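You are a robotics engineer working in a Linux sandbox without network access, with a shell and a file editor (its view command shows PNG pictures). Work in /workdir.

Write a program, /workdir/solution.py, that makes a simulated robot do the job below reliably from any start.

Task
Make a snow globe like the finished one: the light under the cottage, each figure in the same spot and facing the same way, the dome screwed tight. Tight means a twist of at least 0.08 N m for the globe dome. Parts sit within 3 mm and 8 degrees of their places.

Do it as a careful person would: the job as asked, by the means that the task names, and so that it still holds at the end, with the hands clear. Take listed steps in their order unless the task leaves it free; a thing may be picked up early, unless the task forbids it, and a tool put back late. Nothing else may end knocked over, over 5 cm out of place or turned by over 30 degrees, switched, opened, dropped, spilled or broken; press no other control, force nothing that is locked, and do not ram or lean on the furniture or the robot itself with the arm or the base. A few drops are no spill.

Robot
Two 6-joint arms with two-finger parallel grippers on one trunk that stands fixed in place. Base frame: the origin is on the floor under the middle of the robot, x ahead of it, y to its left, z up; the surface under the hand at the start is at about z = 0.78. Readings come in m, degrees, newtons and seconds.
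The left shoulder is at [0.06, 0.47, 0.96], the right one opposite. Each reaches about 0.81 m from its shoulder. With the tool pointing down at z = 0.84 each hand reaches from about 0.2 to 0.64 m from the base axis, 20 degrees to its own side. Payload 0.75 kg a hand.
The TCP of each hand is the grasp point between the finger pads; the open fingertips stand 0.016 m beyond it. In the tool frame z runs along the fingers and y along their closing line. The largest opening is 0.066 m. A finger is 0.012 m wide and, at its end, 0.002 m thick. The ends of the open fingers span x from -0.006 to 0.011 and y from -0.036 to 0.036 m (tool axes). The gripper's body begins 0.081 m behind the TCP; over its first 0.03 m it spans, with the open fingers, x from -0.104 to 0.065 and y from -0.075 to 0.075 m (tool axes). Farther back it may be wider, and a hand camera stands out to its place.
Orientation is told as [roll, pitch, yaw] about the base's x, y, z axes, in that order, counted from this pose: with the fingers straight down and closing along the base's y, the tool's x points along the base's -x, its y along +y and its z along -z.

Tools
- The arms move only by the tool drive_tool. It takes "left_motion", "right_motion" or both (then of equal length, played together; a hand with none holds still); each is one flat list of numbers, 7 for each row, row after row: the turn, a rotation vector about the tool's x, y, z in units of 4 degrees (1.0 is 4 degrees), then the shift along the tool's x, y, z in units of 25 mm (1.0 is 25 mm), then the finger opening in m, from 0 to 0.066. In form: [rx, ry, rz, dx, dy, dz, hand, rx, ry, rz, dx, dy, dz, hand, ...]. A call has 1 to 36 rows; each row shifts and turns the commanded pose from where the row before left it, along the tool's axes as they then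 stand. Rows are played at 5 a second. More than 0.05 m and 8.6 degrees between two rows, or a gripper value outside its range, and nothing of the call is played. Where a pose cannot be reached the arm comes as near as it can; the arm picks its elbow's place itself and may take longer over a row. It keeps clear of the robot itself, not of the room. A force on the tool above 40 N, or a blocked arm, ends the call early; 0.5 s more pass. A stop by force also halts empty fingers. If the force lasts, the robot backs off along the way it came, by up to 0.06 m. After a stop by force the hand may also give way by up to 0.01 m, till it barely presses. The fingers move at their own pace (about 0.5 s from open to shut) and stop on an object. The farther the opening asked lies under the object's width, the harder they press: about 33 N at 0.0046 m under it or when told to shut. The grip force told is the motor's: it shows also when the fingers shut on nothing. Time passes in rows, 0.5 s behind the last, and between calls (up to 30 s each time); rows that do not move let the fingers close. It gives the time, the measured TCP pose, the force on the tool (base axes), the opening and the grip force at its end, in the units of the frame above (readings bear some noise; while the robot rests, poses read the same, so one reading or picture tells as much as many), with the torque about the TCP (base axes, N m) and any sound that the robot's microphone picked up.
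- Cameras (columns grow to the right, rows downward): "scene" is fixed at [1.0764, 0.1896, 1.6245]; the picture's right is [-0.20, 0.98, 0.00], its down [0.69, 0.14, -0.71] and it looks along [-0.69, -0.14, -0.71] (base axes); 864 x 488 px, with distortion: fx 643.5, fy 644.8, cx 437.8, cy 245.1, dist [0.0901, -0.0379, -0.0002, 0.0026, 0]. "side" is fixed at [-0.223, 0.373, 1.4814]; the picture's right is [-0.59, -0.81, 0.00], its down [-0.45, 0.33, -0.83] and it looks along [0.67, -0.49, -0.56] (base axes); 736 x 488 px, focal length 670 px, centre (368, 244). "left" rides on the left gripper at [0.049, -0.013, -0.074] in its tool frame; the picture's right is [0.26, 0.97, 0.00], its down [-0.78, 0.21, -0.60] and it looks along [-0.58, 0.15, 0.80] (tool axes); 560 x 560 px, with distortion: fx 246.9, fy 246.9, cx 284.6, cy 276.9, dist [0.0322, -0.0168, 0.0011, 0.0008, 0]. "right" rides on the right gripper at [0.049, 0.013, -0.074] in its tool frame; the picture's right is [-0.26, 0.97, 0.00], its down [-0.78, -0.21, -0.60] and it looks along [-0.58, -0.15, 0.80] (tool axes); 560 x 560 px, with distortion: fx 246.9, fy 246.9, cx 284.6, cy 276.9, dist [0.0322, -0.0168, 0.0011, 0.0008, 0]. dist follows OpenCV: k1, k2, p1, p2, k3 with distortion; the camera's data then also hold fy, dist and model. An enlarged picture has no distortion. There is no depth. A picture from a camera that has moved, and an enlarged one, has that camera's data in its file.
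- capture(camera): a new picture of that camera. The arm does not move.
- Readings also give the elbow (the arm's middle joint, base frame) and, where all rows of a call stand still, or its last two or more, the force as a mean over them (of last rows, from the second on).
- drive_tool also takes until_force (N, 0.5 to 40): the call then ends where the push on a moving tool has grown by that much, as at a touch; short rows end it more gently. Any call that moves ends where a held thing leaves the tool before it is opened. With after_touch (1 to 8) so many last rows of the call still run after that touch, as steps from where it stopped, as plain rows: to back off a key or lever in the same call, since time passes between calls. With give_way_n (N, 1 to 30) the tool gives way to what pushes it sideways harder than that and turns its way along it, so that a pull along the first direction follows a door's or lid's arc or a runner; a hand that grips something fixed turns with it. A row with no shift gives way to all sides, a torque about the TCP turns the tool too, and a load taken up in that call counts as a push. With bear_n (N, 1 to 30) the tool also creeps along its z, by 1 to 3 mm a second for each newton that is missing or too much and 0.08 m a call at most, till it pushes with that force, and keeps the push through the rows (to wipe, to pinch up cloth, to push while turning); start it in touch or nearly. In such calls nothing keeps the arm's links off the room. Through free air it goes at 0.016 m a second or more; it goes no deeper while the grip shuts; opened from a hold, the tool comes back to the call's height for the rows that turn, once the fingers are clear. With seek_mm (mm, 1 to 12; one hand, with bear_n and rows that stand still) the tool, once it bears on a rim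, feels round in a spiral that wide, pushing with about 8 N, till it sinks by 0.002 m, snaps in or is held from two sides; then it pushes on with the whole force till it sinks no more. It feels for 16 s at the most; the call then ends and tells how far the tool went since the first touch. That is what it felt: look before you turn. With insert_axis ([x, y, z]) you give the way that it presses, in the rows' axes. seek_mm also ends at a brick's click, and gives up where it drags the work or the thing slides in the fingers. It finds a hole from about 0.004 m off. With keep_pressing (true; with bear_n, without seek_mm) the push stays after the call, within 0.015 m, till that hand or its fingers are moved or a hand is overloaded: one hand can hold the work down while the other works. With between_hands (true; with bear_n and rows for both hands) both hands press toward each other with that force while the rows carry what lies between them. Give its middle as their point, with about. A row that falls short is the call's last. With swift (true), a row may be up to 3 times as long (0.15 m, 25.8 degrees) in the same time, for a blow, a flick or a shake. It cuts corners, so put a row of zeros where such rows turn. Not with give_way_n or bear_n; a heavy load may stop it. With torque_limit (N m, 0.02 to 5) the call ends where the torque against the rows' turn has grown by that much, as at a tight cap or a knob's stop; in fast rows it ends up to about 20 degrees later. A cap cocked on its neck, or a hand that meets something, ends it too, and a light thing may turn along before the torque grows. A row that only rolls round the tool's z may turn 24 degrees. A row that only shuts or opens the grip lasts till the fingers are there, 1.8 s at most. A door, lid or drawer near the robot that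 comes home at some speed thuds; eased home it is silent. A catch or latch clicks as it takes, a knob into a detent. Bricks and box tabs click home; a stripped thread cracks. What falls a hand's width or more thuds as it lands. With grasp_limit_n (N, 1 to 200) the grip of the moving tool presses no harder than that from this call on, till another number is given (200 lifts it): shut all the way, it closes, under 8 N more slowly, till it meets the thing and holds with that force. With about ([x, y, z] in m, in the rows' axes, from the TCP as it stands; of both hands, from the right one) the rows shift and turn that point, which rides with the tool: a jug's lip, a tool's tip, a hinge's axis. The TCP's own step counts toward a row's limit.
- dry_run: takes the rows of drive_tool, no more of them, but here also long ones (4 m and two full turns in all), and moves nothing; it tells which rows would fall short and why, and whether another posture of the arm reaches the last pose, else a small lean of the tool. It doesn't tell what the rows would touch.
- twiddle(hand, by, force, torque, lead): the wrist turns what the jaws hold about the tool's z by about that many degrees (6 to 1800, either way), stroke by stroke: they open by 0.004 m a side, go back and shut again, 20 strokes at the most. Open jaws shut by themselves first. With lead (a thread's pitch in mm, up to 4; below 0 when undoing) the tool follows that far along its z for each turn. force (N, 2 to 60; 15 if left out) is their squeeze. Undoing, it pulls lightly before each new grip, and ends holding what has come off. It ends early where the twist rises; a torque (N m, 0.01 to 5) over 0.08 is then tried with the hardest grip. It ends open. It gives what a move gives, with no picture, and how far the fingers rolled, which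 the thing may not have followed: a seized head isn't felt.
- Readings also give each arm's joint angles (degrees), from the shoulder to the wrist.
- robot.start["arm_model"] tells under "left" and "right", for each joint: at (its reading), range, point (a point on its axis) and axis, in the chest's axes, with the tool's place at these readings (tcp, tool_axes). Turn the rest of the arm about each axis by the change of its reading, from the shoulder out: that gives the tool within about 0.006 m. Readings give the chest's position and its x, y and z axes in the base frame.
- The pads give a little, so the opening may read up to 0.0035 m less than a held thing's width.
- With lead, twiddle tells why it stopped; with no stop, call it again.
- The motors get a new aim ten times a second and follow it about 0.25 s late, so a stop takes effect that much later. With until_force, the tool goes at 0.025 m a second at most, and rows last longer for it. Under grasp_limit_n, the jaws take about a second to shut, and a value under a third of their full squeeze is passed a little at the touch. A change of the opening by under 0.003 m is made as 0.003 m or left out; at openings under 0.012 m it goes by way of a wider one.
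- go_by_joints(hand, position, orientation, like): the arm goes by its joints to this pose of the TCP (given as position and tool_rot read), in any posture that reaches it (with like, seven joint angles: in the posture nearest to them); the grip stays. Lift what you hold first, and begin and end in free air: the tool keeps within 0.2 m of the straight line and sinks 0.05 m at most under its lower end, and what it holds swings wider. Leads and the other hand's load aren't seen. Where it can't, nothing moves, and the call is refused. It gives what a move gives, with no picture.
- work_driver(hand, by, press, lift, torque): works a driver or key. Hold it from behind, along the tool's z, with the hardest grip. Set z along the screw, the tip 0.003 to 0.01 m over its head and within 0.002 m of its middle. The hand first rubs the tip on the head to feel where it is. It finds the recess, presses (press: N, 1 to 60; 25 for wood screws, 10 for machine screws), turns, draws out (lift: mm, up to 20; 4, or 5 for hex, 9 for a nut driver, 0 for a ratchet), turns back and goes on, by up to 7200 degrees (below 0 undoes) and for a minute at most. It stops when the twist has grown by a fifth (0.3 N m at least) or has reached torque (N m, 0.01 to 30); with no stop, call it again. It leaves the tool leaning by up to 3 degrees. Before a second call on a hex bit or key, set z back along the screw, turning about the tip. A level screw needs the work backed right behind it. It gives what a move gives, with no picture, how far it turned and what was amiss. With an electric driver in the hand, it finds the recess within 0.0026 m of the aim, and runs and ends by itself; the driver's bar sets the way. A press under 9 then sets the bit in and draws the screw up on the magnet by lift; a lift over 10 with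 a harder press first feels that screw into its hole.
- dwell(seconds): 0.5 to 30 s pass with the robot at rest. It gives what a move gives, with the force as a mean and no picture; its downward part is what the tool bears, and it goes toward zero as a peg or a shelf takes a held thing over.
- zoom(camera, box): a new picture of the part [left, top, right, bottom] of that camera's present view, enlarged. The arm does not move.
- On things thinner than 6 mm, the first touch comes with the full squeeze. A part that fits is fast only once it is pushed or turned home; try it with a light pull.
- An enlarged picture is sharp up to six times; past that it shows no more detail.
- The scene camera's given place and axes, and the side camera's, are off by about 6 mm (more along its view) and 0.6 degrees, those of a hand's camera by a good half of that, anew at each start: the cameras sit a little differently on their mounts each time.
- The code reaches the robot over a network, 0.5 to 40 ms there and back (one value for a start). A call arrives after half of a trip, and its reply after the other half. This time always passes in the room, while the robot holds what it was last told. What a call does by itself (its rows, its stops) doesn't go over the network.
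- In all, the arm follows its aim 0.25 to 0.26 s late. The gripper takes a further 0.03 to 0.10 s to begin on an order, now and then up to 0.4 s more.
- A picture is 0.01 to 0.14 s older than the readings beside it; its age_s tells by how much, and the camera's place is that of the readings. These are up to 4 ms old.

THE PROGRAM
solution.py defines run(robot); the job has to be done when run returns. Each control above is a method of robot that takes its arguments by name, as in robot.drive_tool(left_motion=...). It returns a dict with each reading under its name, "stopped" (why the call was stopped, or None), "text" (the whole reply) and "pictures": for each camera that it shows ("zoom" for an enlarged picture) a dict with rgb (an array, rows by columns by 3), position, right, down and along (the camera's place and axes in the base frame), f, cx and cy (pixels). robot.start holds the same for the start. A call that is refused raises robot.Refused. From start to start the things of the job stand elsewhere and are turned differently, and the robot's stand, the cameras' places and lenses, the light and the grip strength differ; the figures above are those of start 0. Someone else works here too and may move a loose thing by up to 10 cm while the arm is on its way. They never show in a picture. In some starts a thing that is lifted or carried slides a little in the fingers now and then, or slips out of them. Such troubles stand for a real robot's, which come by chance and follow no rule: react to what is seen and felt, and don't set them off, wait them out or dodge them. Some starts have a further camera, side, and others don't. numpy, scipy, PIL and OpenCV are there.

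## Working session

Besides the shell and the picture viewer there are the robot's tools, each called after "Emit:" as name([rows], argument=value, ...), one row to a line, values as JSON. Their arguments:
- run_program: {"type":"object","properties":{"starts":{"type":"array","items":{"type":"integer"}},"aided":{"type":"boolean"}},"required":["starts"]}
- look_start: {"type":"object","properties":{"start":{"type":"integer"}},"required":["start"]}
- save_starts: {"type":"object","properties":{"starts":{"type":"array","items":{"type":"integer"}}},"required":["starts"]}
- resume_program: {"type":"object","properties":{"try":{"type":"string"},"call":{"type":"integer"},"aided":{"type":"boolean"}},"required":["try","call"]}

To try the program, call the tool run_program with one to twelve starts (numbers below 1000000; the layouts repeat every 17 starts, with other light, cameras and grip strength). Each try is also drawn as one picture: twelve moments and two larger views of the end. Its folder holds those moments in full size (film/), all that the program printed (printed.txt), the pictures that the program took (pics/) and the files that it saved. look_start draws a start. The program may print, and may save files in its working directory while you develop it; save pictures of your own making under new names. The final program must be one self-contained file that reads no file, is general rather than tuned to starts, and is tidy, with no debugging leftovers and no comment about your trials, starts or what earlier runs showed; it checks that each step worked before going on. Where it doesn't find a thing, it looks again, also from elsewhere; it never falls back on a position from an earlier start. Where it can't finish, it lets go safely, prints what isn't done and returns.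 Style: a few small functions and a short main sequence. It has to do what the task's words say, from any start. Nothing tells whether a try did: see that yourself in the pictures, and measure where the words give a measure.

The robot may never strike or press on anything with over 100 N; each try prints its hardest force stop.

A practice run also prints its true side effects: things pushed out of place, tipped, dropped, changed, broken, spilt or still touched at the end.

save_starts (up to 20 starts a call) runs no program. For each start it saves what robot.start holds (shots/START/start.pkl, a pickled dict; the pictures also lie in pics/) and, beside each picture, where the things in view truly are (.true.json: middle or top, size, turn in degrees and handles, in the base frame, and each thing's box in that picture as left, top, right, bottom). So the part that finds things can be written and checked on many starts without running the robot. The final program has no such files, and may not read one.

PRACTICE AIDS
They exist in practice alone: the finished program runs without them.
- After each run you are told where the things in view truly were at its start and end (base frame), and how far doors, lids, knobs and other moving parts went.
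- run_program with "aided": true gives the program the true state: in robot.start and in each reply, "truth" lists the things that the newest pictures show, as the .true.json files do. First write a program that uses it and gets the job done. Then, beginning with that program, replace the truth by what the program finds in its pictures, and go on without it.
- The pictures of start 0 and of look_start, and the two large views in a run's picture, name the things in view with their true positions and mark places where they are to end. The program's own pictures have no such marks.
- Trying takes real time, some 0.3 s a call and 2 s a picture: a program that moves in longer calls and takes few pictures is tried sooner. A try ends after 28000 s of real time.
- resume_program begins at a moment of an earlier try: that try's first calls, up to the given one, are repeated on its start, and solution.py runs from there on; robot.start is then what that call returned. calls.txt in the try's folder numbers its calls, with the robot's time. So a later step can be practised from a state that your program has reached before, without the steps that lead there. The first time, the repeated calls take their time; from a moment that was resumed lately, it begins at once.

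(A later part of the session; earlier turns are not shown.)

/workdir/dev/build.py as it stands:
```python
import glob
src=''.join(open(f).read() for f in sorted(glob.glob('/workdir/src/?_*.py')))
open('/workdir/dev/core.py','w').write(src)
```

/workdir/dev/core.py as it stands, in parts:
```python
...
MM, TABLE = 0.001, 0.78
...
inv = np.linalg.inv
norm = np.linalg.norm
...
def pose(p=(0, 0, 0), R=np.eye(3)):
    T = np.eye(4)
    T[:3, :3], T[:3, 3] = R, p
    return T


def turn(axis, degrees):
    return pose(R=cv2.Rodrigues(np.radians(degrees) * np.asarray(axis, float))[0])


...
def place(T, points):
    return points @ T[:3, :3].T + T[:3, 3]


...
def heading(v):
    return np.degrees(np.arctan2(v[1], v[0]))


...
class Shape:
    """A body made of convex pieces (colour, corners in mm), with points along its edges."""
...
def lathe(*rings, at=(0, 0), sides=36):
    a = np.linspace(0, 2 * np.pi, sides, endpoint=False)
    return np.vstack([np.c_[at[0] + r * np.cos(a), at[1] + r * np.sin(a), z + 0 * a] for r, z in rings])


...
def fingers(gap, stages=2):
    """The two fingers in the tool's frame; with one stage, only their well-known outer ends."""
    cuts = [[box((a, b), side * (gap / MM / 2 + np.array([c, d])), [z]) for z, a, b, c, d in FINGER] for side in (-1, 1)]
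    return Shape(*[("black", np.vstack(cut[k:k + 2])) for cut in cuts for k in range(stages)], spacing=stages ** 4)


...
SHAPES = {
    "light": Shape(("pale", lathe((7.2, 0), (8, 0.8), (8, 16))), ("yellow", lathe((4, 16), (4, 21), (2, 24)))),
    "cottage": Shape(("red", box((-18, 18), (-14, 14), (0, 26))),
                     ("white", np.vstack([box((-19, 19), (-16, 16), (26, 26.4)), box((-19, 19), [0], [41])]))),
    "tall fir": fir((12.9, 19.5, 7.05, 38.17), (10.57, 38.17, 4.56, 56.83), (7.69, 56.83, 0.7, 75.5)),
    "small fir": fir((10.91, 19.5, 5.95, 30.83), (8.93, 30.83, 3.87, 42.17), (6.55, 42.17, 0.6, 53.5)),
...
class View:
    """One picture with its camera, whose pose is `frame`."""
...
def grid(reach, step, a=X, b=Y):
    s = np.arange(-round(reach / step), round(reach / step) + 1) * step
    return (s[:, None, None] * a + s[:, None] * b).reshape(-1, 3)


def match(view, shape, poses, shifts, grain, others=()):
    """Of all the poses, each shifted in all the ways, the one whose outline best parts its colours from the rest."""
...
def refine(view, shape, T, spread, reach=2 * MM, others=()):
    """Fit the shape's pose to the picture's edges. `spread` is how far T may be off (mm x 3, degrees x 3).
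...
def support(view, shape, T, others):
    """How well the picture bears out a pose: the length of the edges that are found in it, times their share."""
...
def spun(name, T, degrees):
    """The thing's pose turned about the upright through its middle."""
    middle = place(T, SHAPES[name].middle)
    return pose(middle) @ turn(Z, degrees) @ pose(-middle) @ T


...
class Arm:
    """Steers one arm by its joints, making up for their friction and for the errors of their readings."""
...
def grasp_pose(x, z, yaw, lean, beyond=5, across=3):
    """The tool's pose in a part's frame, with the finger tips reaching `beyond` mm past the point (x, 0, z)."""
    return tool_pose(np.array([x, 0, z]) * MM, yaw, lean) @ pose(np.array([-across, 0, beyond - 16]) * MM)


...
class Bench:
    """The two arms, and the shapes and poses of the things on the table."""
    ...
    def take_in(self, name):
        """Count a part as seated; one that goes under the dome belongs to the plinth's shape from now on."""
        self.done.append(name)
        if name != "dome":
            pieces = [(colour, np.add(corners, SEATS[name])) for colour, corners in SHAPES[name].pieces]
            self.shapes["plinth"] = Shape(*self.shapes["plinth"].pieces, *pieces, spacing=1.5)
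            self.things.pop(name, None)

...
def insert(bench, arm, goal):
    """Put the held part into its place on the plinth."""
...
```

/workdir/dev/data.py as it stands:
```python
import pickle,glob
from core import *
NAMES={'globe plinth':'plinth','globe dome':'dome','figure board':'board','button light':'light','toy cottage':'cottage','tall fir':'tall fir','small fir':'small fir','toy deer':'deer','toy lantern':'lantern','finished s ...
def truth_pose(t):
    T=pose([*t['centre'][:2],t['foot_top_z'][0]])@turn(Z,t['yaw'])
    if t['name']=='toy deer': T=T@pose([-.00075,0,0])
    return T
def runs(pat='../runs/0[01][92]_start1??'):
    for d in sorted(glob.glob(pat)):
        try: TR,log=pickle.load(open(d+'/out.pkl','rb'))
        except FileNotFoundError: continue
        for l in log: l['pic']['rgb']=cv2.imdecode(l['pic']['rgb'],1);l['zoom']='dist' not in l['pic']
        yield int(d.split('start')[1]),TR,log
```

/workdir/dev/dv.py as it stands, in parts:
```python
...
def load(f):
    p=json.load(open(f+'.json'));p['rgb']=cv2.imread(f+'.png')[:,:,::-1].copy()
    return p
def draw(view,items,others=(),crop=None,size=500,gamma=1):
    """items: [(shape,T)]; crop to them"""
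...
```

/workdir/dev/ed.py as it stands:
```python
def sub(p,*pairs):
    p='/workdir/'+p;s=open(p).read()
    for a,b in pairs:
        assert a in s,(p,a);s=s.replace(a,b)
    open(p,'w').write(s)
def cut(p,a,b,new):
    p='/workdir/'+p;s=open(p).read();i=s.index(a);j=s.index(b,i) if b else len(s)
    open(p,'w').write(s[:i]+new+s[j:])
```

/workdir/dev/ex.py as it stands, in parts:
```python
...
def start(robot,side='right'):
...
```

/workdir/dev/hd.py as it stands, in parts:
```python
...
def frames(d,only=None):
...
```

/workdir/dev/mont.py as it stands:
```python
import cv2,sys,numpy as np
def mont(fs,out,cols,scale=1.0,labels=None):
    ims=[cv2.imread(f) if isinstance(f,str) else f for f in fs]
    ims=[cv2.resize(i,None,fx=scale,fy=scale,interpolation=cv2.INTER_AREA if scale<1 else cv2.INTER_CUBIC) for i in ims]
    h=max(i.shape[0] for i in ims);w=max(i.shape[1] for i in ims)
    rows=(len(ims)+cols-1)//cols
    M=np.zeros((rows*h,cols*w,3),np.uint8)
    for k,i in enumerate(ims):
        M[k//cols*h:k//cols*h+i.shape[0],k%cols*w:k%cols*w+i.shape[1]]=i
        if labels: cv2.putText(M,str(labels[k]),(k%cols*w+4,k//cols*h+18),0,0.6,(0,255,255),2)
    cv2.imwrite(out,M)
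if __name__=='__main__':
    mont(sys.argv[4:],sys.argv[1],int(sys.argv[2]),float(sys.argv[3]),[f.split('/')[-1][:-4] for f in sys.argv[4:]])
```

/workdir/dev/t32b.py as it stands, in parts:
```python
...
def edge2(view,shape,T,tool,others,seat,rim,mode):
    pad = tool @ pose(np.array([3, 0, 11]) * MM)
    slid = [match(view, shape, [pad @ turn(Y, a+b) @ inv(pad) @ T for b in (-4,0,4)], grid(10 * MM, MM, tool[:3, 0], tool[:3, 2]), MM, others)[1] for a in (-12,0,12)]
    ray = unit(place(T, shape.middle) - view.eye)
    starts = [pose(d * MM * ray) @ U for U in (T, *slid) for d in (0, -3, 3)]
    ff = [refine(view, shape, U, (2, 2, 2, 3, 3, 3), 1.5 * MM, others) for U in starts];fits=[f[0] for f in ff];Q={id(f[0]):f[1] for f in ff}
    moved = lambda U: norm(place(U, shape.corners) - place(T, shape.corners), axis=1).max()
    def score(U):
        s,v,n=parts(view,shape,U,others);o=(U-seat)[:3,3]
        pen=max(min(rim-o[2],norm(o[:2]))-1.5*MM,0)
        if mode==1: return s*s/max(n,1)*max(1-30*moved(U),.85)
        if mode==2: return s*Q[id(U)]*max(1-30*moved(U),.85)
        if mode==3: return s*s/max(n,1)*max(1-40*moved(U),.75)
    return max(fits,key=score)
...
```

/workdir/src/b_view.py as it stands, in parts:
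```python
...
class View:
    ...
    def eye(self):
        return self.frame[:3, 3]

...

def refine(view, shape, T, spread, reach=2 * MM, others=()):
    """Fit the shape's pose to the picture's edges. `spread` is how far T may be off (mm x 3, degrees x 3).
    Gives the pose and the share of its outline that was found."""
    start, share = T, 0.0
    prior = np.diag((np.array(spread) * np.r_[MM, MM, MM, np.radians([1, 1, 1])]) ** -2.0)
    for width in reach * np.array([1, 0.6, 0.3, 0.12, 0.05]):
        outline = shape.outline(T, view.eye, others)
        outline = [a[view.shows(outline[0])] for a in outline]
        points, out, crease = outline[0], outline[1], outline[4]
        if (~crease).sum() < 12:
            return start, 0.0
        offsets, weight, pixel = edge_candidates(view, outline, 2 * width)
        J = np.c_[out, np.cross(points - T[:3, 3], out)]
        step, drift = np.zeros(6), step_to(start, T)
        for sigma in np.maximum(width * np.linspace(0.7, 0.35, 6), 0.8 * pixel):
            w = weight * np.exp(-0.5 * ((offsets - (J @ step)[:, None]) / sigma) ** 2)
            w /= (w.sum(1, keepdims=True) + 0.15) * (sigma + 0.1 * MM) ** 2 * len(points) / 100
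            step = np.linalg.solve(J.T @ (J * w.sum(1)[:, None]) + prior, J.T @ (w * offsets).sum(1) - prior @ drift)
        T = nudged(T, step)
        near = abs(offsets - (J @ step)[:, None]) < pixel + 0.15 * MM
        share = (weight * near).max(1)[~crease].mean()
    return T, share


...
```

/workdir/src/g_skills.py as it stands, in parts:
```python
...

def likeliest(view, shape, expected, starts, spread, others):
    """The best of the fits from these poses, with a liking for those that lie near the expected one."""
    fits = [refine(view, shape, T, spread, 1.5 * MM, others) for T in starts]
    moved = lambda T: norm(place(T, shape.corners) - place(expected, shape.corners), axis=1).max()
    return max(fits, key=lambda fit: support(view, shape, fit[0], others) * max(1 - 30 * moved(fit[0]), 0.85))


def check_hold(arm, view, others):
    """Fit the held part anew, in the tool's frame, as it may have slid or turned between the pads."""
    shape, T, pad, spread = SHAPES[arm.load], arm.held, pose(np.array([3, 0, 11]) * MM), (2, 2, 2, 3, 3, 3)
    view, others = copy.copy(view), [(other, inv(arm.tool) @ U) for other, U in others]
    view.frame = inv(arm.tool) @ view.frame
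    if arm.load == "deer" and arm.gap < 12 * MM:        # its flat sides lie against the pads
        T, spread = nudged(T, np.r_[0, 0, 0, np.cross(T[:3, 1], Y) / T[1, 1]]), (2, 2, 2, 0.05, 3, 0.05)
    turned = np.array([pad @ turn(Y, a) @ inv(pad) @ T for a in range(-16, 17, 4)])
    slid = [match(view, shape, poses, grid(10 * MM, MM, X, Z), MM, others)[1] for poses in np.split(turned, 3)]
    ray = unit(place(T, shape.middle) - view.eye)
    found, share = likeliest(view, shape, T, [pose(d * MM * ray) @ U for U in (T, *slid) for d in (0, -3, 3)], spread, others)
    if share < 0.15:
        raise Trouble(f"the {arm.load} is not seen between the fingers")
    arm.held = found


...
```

View /workdir/dev/m1.png

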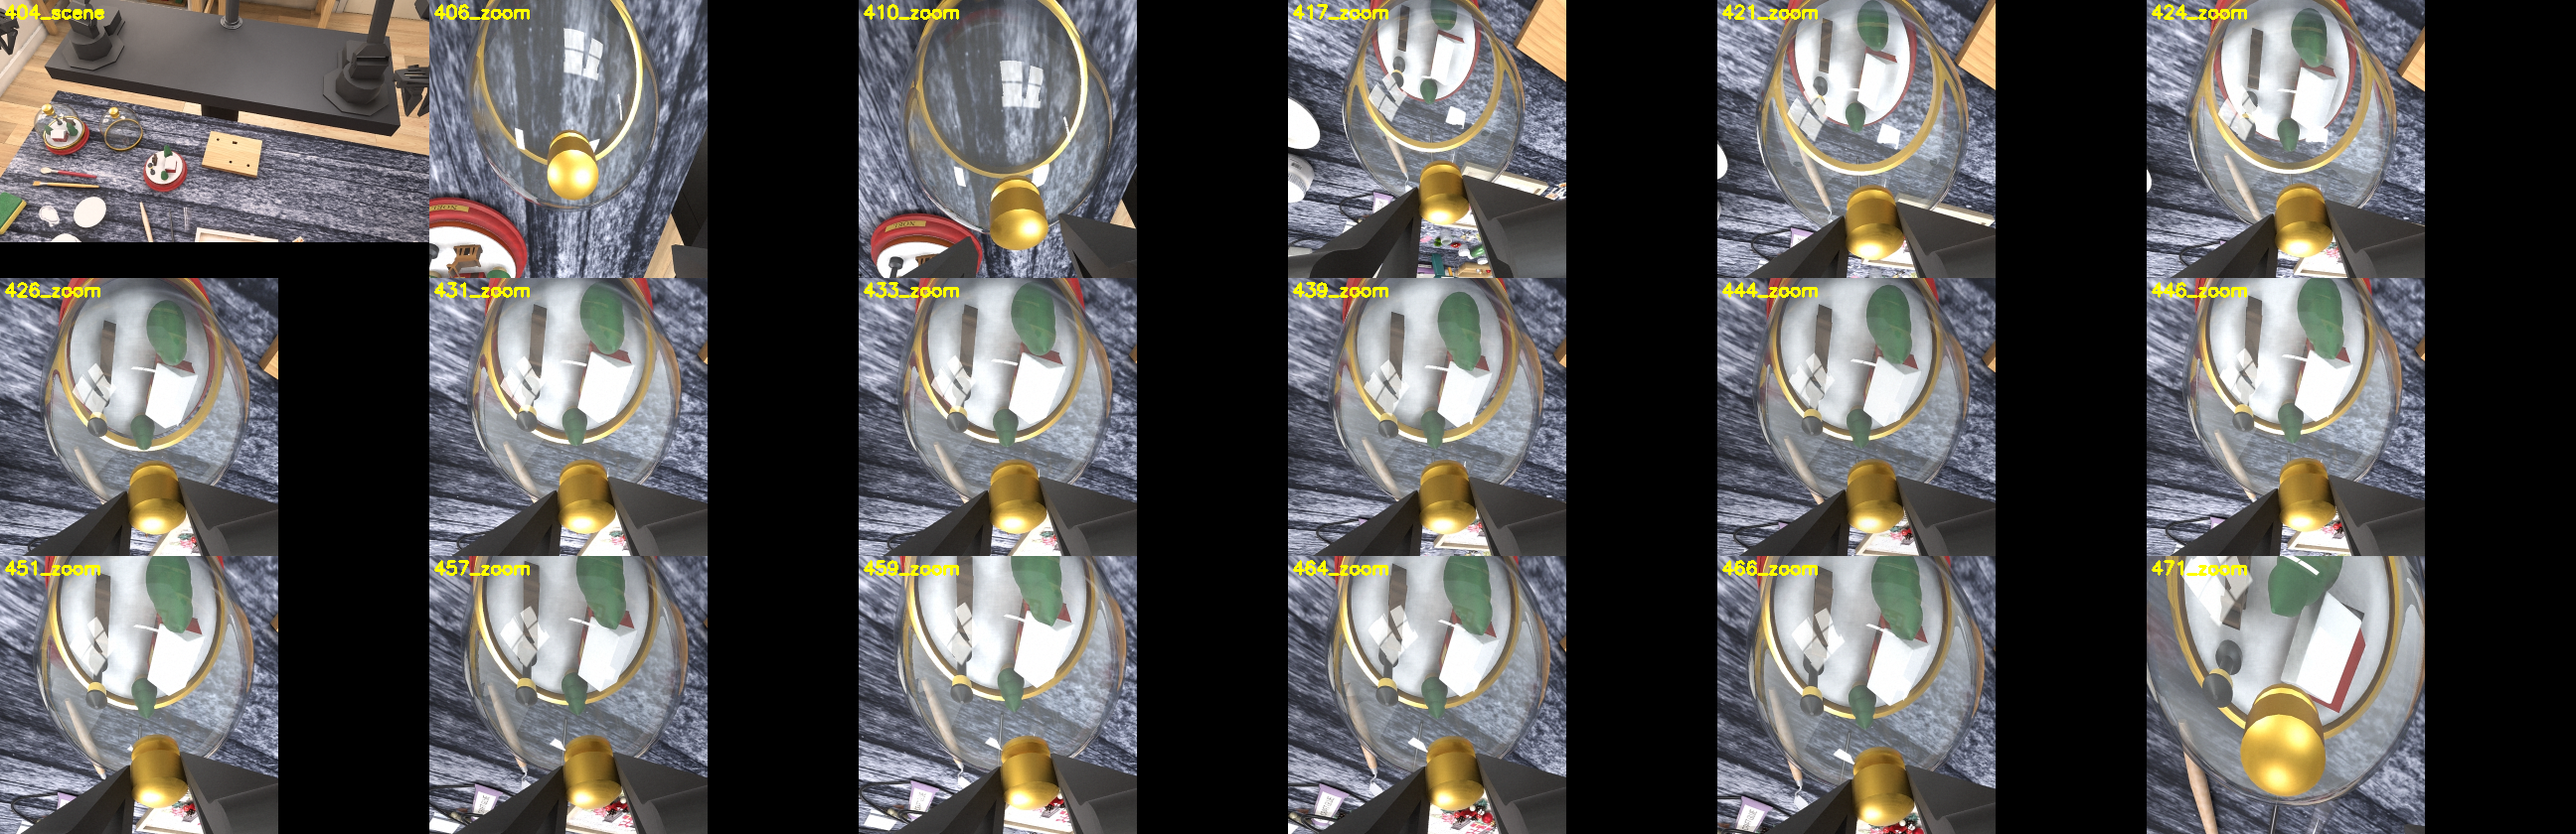

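```bash
cd /workdir/dev; cat > t38.py <<'E'
# make dump-like frames for 045_start216's dome from its saved pictures
from hd import *
import dv
st=pickle.load(open('../shots/0/start.pkl','rb'))
arm=Arm(types.SimpleNamespace(start=st),'right')
b=types.SimpleNamespace(shapes=dict(SHAPES),things={},done=[])
done=['light','cottage','deer','small fir','lantern','tall fir']
for n in done: Bench.take_in(b,n)
held=inv(grasp_pose(0,129,0,20));H=[]
P=pose([0.46,-0.08,TABLE])@turn(Z,9)
for k,n in enumerate([417,421,424,426,431,433,439,444,446,451,457,459,464,466]):
    pic=dv.load(f'../runs/045_start216/pics/{n}_zoom');v=View(pic)
    tool=v.frame@inv(arm.mount);v.frame=tool@pose(np.array([4.5,2.1,-5])*MM)@arm.mount
    others=[(fingers(.0246),tool),(SHAPES['dome'],tool@held)]
    sh=b.shapes['plinth']
    for reach,sp in ((30,(15,15,15,3,3,5)),(6,(5,5,5,2,2,4))):
        f=match(v,sh,[spun('plinth',P,a) for a in (0,-4,4)],grid(reach*MM,2*MM),2.5*MM,others)[1]
        P,q=refine(v,sh,f,sp,3.5*MM,others)
    print(n,round(q,2),P[:3,3]*1e3,heading(P[:,0]))
    H.append(dict(load='dome',png=cv2.imencode('.jpg',pic['rgb'],[1,97])[1],pic={k:x for k,x in pic.items() if k!='rgb'},frame=v.frame.copy(),tool=tool,held=held,after=held,gap=.0246,plinth=P,seated=done,truth=None,n=90+k))
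pickle.dump((H,[]),open('../runs/045_start216/dump.pkl','wb'))
E
python3 t38.py
```

```text
417 0.39 [452.2 -75.7 781.6] 5.591605096722196
421 0.38 [452.6 -76.6 781.4] 5.698520527056329
424 0.32 [453.3 -77.6 781.1] 5.595421717997687
426 0.38 [454.2 -78.3 780.9] 5.4872918235501995
431 0.33 [454.3 -78.6 780.7] 5.565982826661016
433 0.34 [454.6 -78.2 780.7] 5.620392084091172
439 0.37 [454.4 -78.6 780.5] 6.4496222104358125
444 0.39 [454.5 -79.1 781.6] 6.832444810424431
446 0.4 [455.1 -78.8 782.5] 7.086538259949889
451 0.39 [459.3 -80.0 786.8] 11.464583415891157
457 0.4 [463.3 -80.7 789.3] 15.016958906374924
459 0.41 [463.3 -80.0 789.7] 15.184191334338452
464 0.4 [464.0 -82.9 790.3] 16.53339594802243
466 0.39 [463.8 -84.5 795.1] 16.941577067385357
```

```bash
cd /workdir/dev; cat > /tmp/e.py <<'E'
from ed import *
sub('src/b_view.py',
('''def refine(view, shape, T, spread, reach=2 * MM, others=()):
    """Fit the shape's pose to the picture's edges. `spread` is how far T may be off (mm x 3, degrees x 3).
    Gives the pose and the share of its outline that was found."""
    start, share = T, 0.0
    prior = np.diag((np.array(spread) * np.r_[MM, MM, MM, np.radians([1, 1, 1])]) ** -2.0)
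''','''def refine(view, shape, T, spread, reach=2 * MM, others=(), pivot=None):
    """Fit the shape's pose to the picture's edges. `spread` is how far T may be off (mm x 3, degrees x 3) at the pivot,
    or else at its origin. Gives the pose and the share of its outline that was found."""
    start, share, lever = T, 0.0, np.eye(6)
    lever[:3, 3:] = 0 if pivot is None else np.cross(np.eye(3), pivot - T[:3, 3]).T
    prior = lever.T @ np.diag((np.array(spread) * np.r_[MM, MM, MM, np.radians([1, 1, 1])]) ** -2.0) @ lever
'''))
sub('src/g_skills.py',
('def likeliest(view, shape, expected, starts, spread, others):','def likeliest(view, shape, expected, starts, spread, others, pivot=None):'),
('refine(view, shape, T, spread, 1.5 * MM, others) for T in starts','refine(view, shape, T, spread, 1.5 * MM, others, pivot) for T in starts'),
('''    found, share = likeliest(view, shape, T, [pose(d * MM * ray) @ U for U in (T, *slid) for d in (0, -3, 3)], spread, others)
''','''    starts = [pose(d * MM * ray) @ U for U in (T, *slid) for d in (0, -3, 3)]
    found, share = likeliest(view, shape, T, starts, spread, others, pad[:3, 3])
'''))
E
PYTHONPATH=. python3 /tmp/e.py; python3 build.py; cat > t39.py <<'E'
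from hd import *
import glob
from dv import draw
old=core.likeliest;D0=SHAPES['dome']
def dense(sp,sides): return Shape(*D0.pieces[:-1],("gold", lathe((13.1, 123.4), (13.1, 137.3), (7, 141),sides=sides)),spacing=sp)
V=[(D0,False,None),(D0,True,None),(D0,True,(1,1,1,1.5,3,3)),(dense(2,108),True,None),(dense(4,108),True,(1,1,1,1.5,3,3))]
E=[]
for d in sys.argv[1:]:
    print('##',d)
    for h in frames(d,['dome']):
        if h['plinth'] is None: continue
        if h['fresh']: chain=[h['held']]*len(V)
        o=[]
        for k,(sh,piv,spr) in enumerate(V):
            SHAPES['dome']=sh
            core.likeliest=lambda v,s,e,st,sp,ot,p: old(v,s,e,st,spr or sp,ot,p if piv else None)
            arm=types.SimpleNamespace(load='dome',tool=h['tool'],held=chain[k],gap=h['gap'])
            try: check_hold(arm,h['view'],h['others'])
            except Trouble: pass
            chain[k]=arm.held
            rel=(inv(h['plinth'])@h['tool']@arm.held)[:3,3]/MM-[0,0,25]
            o.append(f"{rel} k{place(arm.held,np.array([0,0,.129]))/MM}".replace('  ',' ').replace('[ ','['))
        print(h['n'],*o,sep=' | ')
E
python3 t39.py 045_start216 045_start215 043_start204 | sed 's/  */ /g'
```

```text
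## 045_start216
90 | [5.6 1.8 100.4] k[4.4 0.2 10.0] | [5.5 1.8 100.4] k[4.3 0.2 10.0] | [5.5 1.8 100.4] k[4.3 0.2 10.0] | [5.6 1.9 100.3] k[4.2 0.2 10.1] | [5.8 1.9 100.0] k[4.0 0.1 10.6]
91 | [-2.5 1.7 87.2] k[4.3 0.4 9.9] | [-2.4 1.7 87.2] k[4.3 0.3 10.0] | [-2.4 1.7 87.1] k[4.2 0.2 10.1] | [-2.4 1.7 87.1] k[4.3 0.3 10.0] | [-2.4 1.7 87.1] k[4.2 0.3 10.0]
92 | [-0.8 0.3 47.5] k[4.3 0.4 9.9] | [-0.8 0.3 47.5] k[4.3 0.4 9.9] | [-0.7 0.4 47.3] k[4.0 0.2 10.2] | [-0.8 0.3 47.5] k[4.2 0.3 10.0] | [-0.6 0.4 47.3] k[4.1 0.2 10.3]
93 | [-2.1 0.4 18.2] k[4.3 0.3 10.0] | [-2.1 0.4 18.2] k[4.3 0.3 10.0] | [-2.0 0.4 18.0] k[4.2 0.2 10.2] | [-2.1 0.4 18.2] k[4.3 0.3 10.0] | [-2.2 0.4 18.3] k[4.3 0.4 9.8]
94 | [1.4 -1.2 10.6] k[6.6 -0.2 9.5] | [1.2 -1.2 10.4] k[8.1 0.0 9.1] | [2.3 -1.8 8.3] k[-5.1 1.5 17.4] | [0.1 -3.4 9.5] k[3.6 -0.2 12.1] | [0.0 -3.4 9.7] k[3.7 -0.2 11.7]
95 | [0.8 -1.3 9.7] k[4.3 0.4 9.8] | [0.8 -1.3 9.7] k[4.4 0.4 9.7] | [2.1 -0.7 10.2] k[-5.4 0.3 13.6] | [-0.6 -4.3 8.7] k[4.0 -0.1 11.1] | [-0.6 -4.3 8.8] k[4.1 -0.1 11.0]
96 | [-3.2 0.8 12.5] k[4.2 0.3 9.6] | [-3.3 0.8 12.6] k[4.2 0.4 9.5] | [-3.2 0.8 12.5] k[4.1 0.5 9.6] | [-4.4 -2.8 12.3] k[4.3 0.2 9.7] | [-4.4 -2.7 12.3] k[4.3 0.1 9.7]
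97 | [0.5 2.6 8.4] k[4.8 0.5 8.0] | [0.5 2.6 8.4] k[4.7 0.5 8.1] | [0.8 1.4 4.5] k[2.8 -0.3 13.2] | [-0.4 -0.2 7.1] k[4.1 0.2 9.7] | [-0.5 -0.2 7.3] k[4.3 0.3 9.4]
98 | [3.0 4.1 8.2] k[4.6 0.6 8.3] | [2.9 4.0 8.3] k[4.6 0.6 8.1] | [-0.7 1.0 12.8] k[11.5 -0.3 0.2] | [-0.3 -0.1 7.0] k[4.1 0.2 9.6] | [4.7 1.5 6.2] k[3.2 -0.3 11.1]
99 | [2.5 3.7 8.9] k[6.2 2.1 6.5] | [2.5 3.7 8.9] k[6.1 2.1 6.6] | [-0.9 1.0 12.7] k[11.9 -0.4 -0.3] | [-0.5 -0.1 7.1] k[4.4 0.3 9.2] | [-2.7 -2.4 6.6] k[4.3 0.2 9.8]
100 | [-2.5 1.8 3.2] k[11.3 2.3 9.4] | [-2.2 1.9 2.9] k[11.0 2.2 9.9] | [-3.3 0.4 7.8] k[5.3 0.6 7.3] | [-2.5 0.1 6.8] k[4.4 0.2 9.0] | [-0.1 -0.1 6.7] k[4.3 0.1 9.2]
101 | [3.6 5.5 -6.1] k[22.1 4.6 14.8] | [3.8 5.7 -6.2] k[21.4 5.3 15.3] | [0.6 2.4 8.3] k[5.3 0.7 6.7] | [1.6 4.0 6.2] k[3.7 -0.1 10.1] | [4.3 1.1 6.1] k[3.5 -0.3 10.3]
102 | [7.8 8.7 -13.4] k[21.9 5.2 24.0] | [8.0 8.8 -12.9] k[19.3 5.5 24.5] | [-4.9 -1.0 7.7] k[5.2 0.6 7.2] | [-3.8 0.3 7.1] k[4.6 0.5 8.2] | [-2.9 -2.5 7.0] k[4.6 0.4 8.2]
103 | [6.8 7.2 -10.9] k[22.1 4.9 21.2] | [7.2 7.5 -10.8] k[19.1 6.1 22.2] | [-4.6 -1.0 7.5] k[5.0 0.6 7.5] | [-4.7 -0.8 7.5] k[5.0 0.6 7.5] | [-3.1 -2.7 7.3] k[4.8 0.4 7.9]
## 045_start215
87 | [2.9 1.4 98.5] k[4.4 0.5 11.5] | [2.9 1.4 98.4] k[4.4 0.4 11.6] | [2.9 1.4 98.4] k[4.4 0.4 11.6] | [2.9 1.4 98.4] k[4.4 0.4 11.6] | [2.8 1.5 98.1] k[4.3 0.3 11.9]
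88 | [0.3 -1.4 88.9] k[4.7 0.7 11.6] | [0.3 -1.4 88.8] k[4.7 0.6 11.6] | [0.3 -1.4 88.9] k[4.7 0.6 11.6] | [0.3 -1.4 88.8] k[4.6 0.6 11.7] | [0.3 -1.3 88.5] k[4.5 0.5 12.0]
89 | [0.3 -1.1 44.7] k[4.4 0.4 11.3] | [0.3 -1.1 44.7] k[4.4 0.4 11.3] | [0.3 -1.1 44.7] k[4.4 0.4 11.3] | [0.2 -1.1 44.6] k[4.3 0.4 11.4] | [0.2 -1.0 44.4] k[4.2 0.3 11.6]
90 | [1.5 -1.3 19.2] k[4.2 0.4 11.3] | [1.5 -1.3 19.2] k[4.2 0.4 11.3] | [1.5 -1.3 19.3] k[4.3 0.5 11.2] | [1.5 -1.3 19.1] k[4.2 0.4 11.4] | [1.5 -1.2 18.8] k[4.1 0.3 11.7]
91 | [4.2 4.1 12.0] k[7.5 1.7 7.8] | [4.1 4.2 12.2] k[5.2 0.7 8.0] | [4.1 4.2 12.2] k[5.2 0.7 8.0] | [3.9 6.7 7.2] k[3.2 -0.3 13.4] | [4.1 6.3 7.6] k[3.4 -0.2 12.9]
92 | [0.7 1.8 10.2] k[4.7 0.6 10.9] | [0.6 1.8 10.2] k[4.7 0.6 10.9] | [0.6 1.7 10.3] k[4.8 0.6 10.8] | [1.0 3.3 7.3] k[3.1 -0.1 14.2] | [0.7 1.8 9.9] k[4.5 0.4 11.3]
93 | [0.2 -0.3 7.4] k[4.3 0.8 10.9] | [0.2 -0.3 7.4] k[4.3 0.8 10.9] | [0.2 -0.3 7.3] k[4.2 0.8 11.0] | [0.2 -0.3 7.2] k[4.2 0.7 11.1] | [0.1 -0.3 6.9] k[4.0 0.6 11.5]
94 | [0.1 -0.3 6.9] k[4.4 0.7 10.8] | [0.2 -0.3 7.0] k[4.4 0.7 10.8] | [0.1 -0.3 6.8] k[4.2 0.6 11.0] | [0.1 -0.3 6.8] k[4.3 0.6 11.0] | [0.1 -0.2 6.5] k[4.1 0.6 11.3]
## 043_start204
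76 | [-10.0 -5.0 99.5] k[3.1 1.0 9.9] | [-10.0 -5.0 99.5] k[3.1 1.0 9.8] | [-10.0 -5.0 99.5] k[3.1 0.9 9.9] | [-10.0 -5.0 99.4] k[3.1 1.0 9.9] | [-9.6 -4.6 98.7] k[2.7 0.6 10.8]
77 | [1.8 -0.7 92.6] k[3.5 0.6 9.6] | [1.8 -0.7 92.6] k[3.5 0.7 9.6] | [1.8 -0.7 92.6] k[3.5 0.7 9.7] | [1.9 -0.6 92.5] k[3.4 0.6 9.9] | [2.1 -0.4 92.1] k[3.2 0.4 10.3]
78 | [-0.8 0.5 41.9] k[3.2 0.8 9.6] | [-0.8 0.5 41.9] k[3.2 0.8 9.6] | [-0.8 0.5 41.9] k[3.2 0.8 9.6] | [-0.8 0.5 41.9] k[3.2 0.9 9.6] | [-0.7 0.5 41.9] k[3.2 0.8 9.7]
79 | [0.9 -1.3 17.2] k[3.4 0.7 9.7] | [0.9 -1.3 17.2] k[3.4 0.7 9.7] | [0.7 -1.4 17.4] k[3.6 0.9 9.4] | [0.9 -1.2 17.1] k[3.3 0.7 9.8] | [1.0 -1.1 16.9] k[3.2 0.6 10.2]
80 | [2.0 0.2 11.5] k[3.0 0.5 9.8] | [2.0 0.2 11.5] k[3.0 0.5 9.8] | [2.0 0.2 11.5] k[3.1 0.6 9.7] | [2.0 0.3 11.4] k[3.0 0.5 9.8] | [2.2 0.4 11.1] k[2.8 0.4 10.2]
81 | [1.2 1.3 11.5] k[3.5 0.6 9.6] | [1.2 1.3 11.5] k[3.5 0.6 9.6] | [1.3 1.3 11.3] k[3.3 0.5 9.8] | [1.2 1.3 11.4] k[3.4 0.6 9.7] | [1.5 1.5 11.0] k[3.1 0.4 10.3]
82 | [-1.0 -0.5 5.4] k[2.3 0.1 12.5] | [-0.6 -0.2 7.6] k[3.5 0.6 9.7] | [-0.6 -0.2 7.6] k[3.6 0.6 9.6] | [-1.0 -2.4 7.7] k[3.6 0.7 9.5] | [-1.1 -2.4 7.8] k[3.7 0.7 9.4]
83 | [-3.6 -1.0 6.4] k[2.8 0.2 11.6] | [-0.4 -0.2 7.5] k[3.2 0.4 10.3] | [-0.5 -0.3 7.7] k[3.4 0.6 10.0] | [-2.1 -2.8 6.5] k[2.8 0.1 11.5] | [-2.4 -2.9 6.8] k[3.0 0.2 11.1]
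```

```bash
cd /workdir/dev; cat > t40.py <<'E'
from hd import *
from dv import draw
ims=[]
def spy(view, shape, expected, starts, spread, others, pivot=None):
    fits = [refine(view, shape, T, spread, 1.5 * MM, others,pivot) for T in starts]
    rows=sorted([(support(view,shape,T,others),q,T) for T,q in fits],key=lambda r:-r[0]);seen=[]
    for s,q,T in rows:
        rel=(inv(h['plinth'])@h['tool']@T)[:3,3]/MM-[0,0,25]
        if any(norm(rel-r)<.7 for r in seen): continue
        seen.append(rel);print('  ',round(s,1),round(q,2),rel,place(T,np.array([0,0,.129]))/MM)
        if len(seen)<=2: ims.append(draw(view,[(shape,T)],others,crop=False,size=800))
    return rows[0][2],rows[0][1]
core.likeliest=spy
for d,ns in (('045_start216',(93,94,98)),):
    held=None
    for h in frames(d,['dome']):
        if h['n'] not in ns: continue
        print(h['n'])
        arm=types.SimpleNamespace(load='dome',tool=h['tool'],held=h['held'] if held is None else held,gap=h['gap']);check_hold(arm,h['view'],h['others'])
        if held is None: held=arm.held;ims.clear()
        else: ims.insert(len(ims)-2,cv2.resize(h['view'].rgb[:,:,::-1].astype(np.uint8),(800,800),interpolation=cv2.INTER_CUBIC))
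cv2.imwrite('m1.png',np.vstack([np.hstack(ims[:3]),np.hstack(ims[3:6])]))
E
python3 t40.py
```

```text
93
   124.2 0.46 [-2.0  0.4 18.2] [ 4.3  0.3 10.0]
   24.1 0.19 [-3.9 -0.9 16.4] [-9.3  0.8 18.2]
   14.9 0.17 [-7.0 -1.9 21.5] [-9.0  1.0 12.8]
   13.1 0.15 [-6.3 -2.1 19.6] [-6.4  0.6 13.5]
   6.0 0.12 [13.3  8.8 12.3] [ 7.1  1.0 16.4]
   5.6 0.15 [19.3 12.5  5.4] [ 4.7 -0.9 24.9]
   5.1 0.12 [15.8 10.6  9.3] [ 6.0  0.3 20.1]
94
   56.0 0.32 [ 1.1 -1.1 10.5] [7.9 1.9 9.0]
   32.0 0.28 [ 2.7 -1.7  7.5] [ 9.2  2.0 11.8]
   27.4 0.29 [ 3.2 -2.0  6.5] [-3.3 -0.7 18.3]
   25.6 0.25 [ 0.9 -1.7  9.4] [-3.9  2.8 15.7]
   13.6 0.15 [ 4.3  0.2 13.2] [5.1 0.5 7.2]
   13.2 0.18 [ 7.4  1.0 11.4] [4.0 0.2 9.6]
   13.0 0.19 [ 7.9  0.8 10.5] [ 3.6 -0.1 10.7]
   4.7 0.12 [24.8 10.4  2.0] [ 7.5  0.8 20.2]
   4.6 0.13 [25.5 11.0  0.7] [ 6.8  0.4 21.8]
   4.3 0.13 [26.7 11.7 -1.0] [ 6.1  0.1 23.8]
98
   17.8 0.29 [-3.0 -2.8  7.2] [4.4 0.3 9.4]
   15.7 0.29 [-2.4 -2.6  6.4] [ 4.0  0.0 10.4]
   11.6 0.18 [-4.4 -2.9  9.4] [2.3 0.4 7.9]
   9.8 0.18 [3.1 0.7 9.3] [11.9 -0.1  4.0]
   7.8 0.18 [4.9 2.0 6.2] [11.2 -0.4  7.8]
   6.5 0.15 [29.7 17.4  0.4] [ 6.3 -0.4 20.6]
   5.7 0.15 [32.7 17.9 -3.0] [ 5.2 -1.0 24.9]
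   5.7 0.15 [12.5  5.7  6.1] [ 2.6 -0.4 12.1]
   5.7 0.15 [11.4  5.1  7.1] [ 3.3 -0.0 10.6]
   5.2 0.13 [28.1 16.6  1.6] [ 7.5  0.7 18.7]
   4.9 0.13 [10.5  4.8  8.2] [4.5 0.8 8.9]
```

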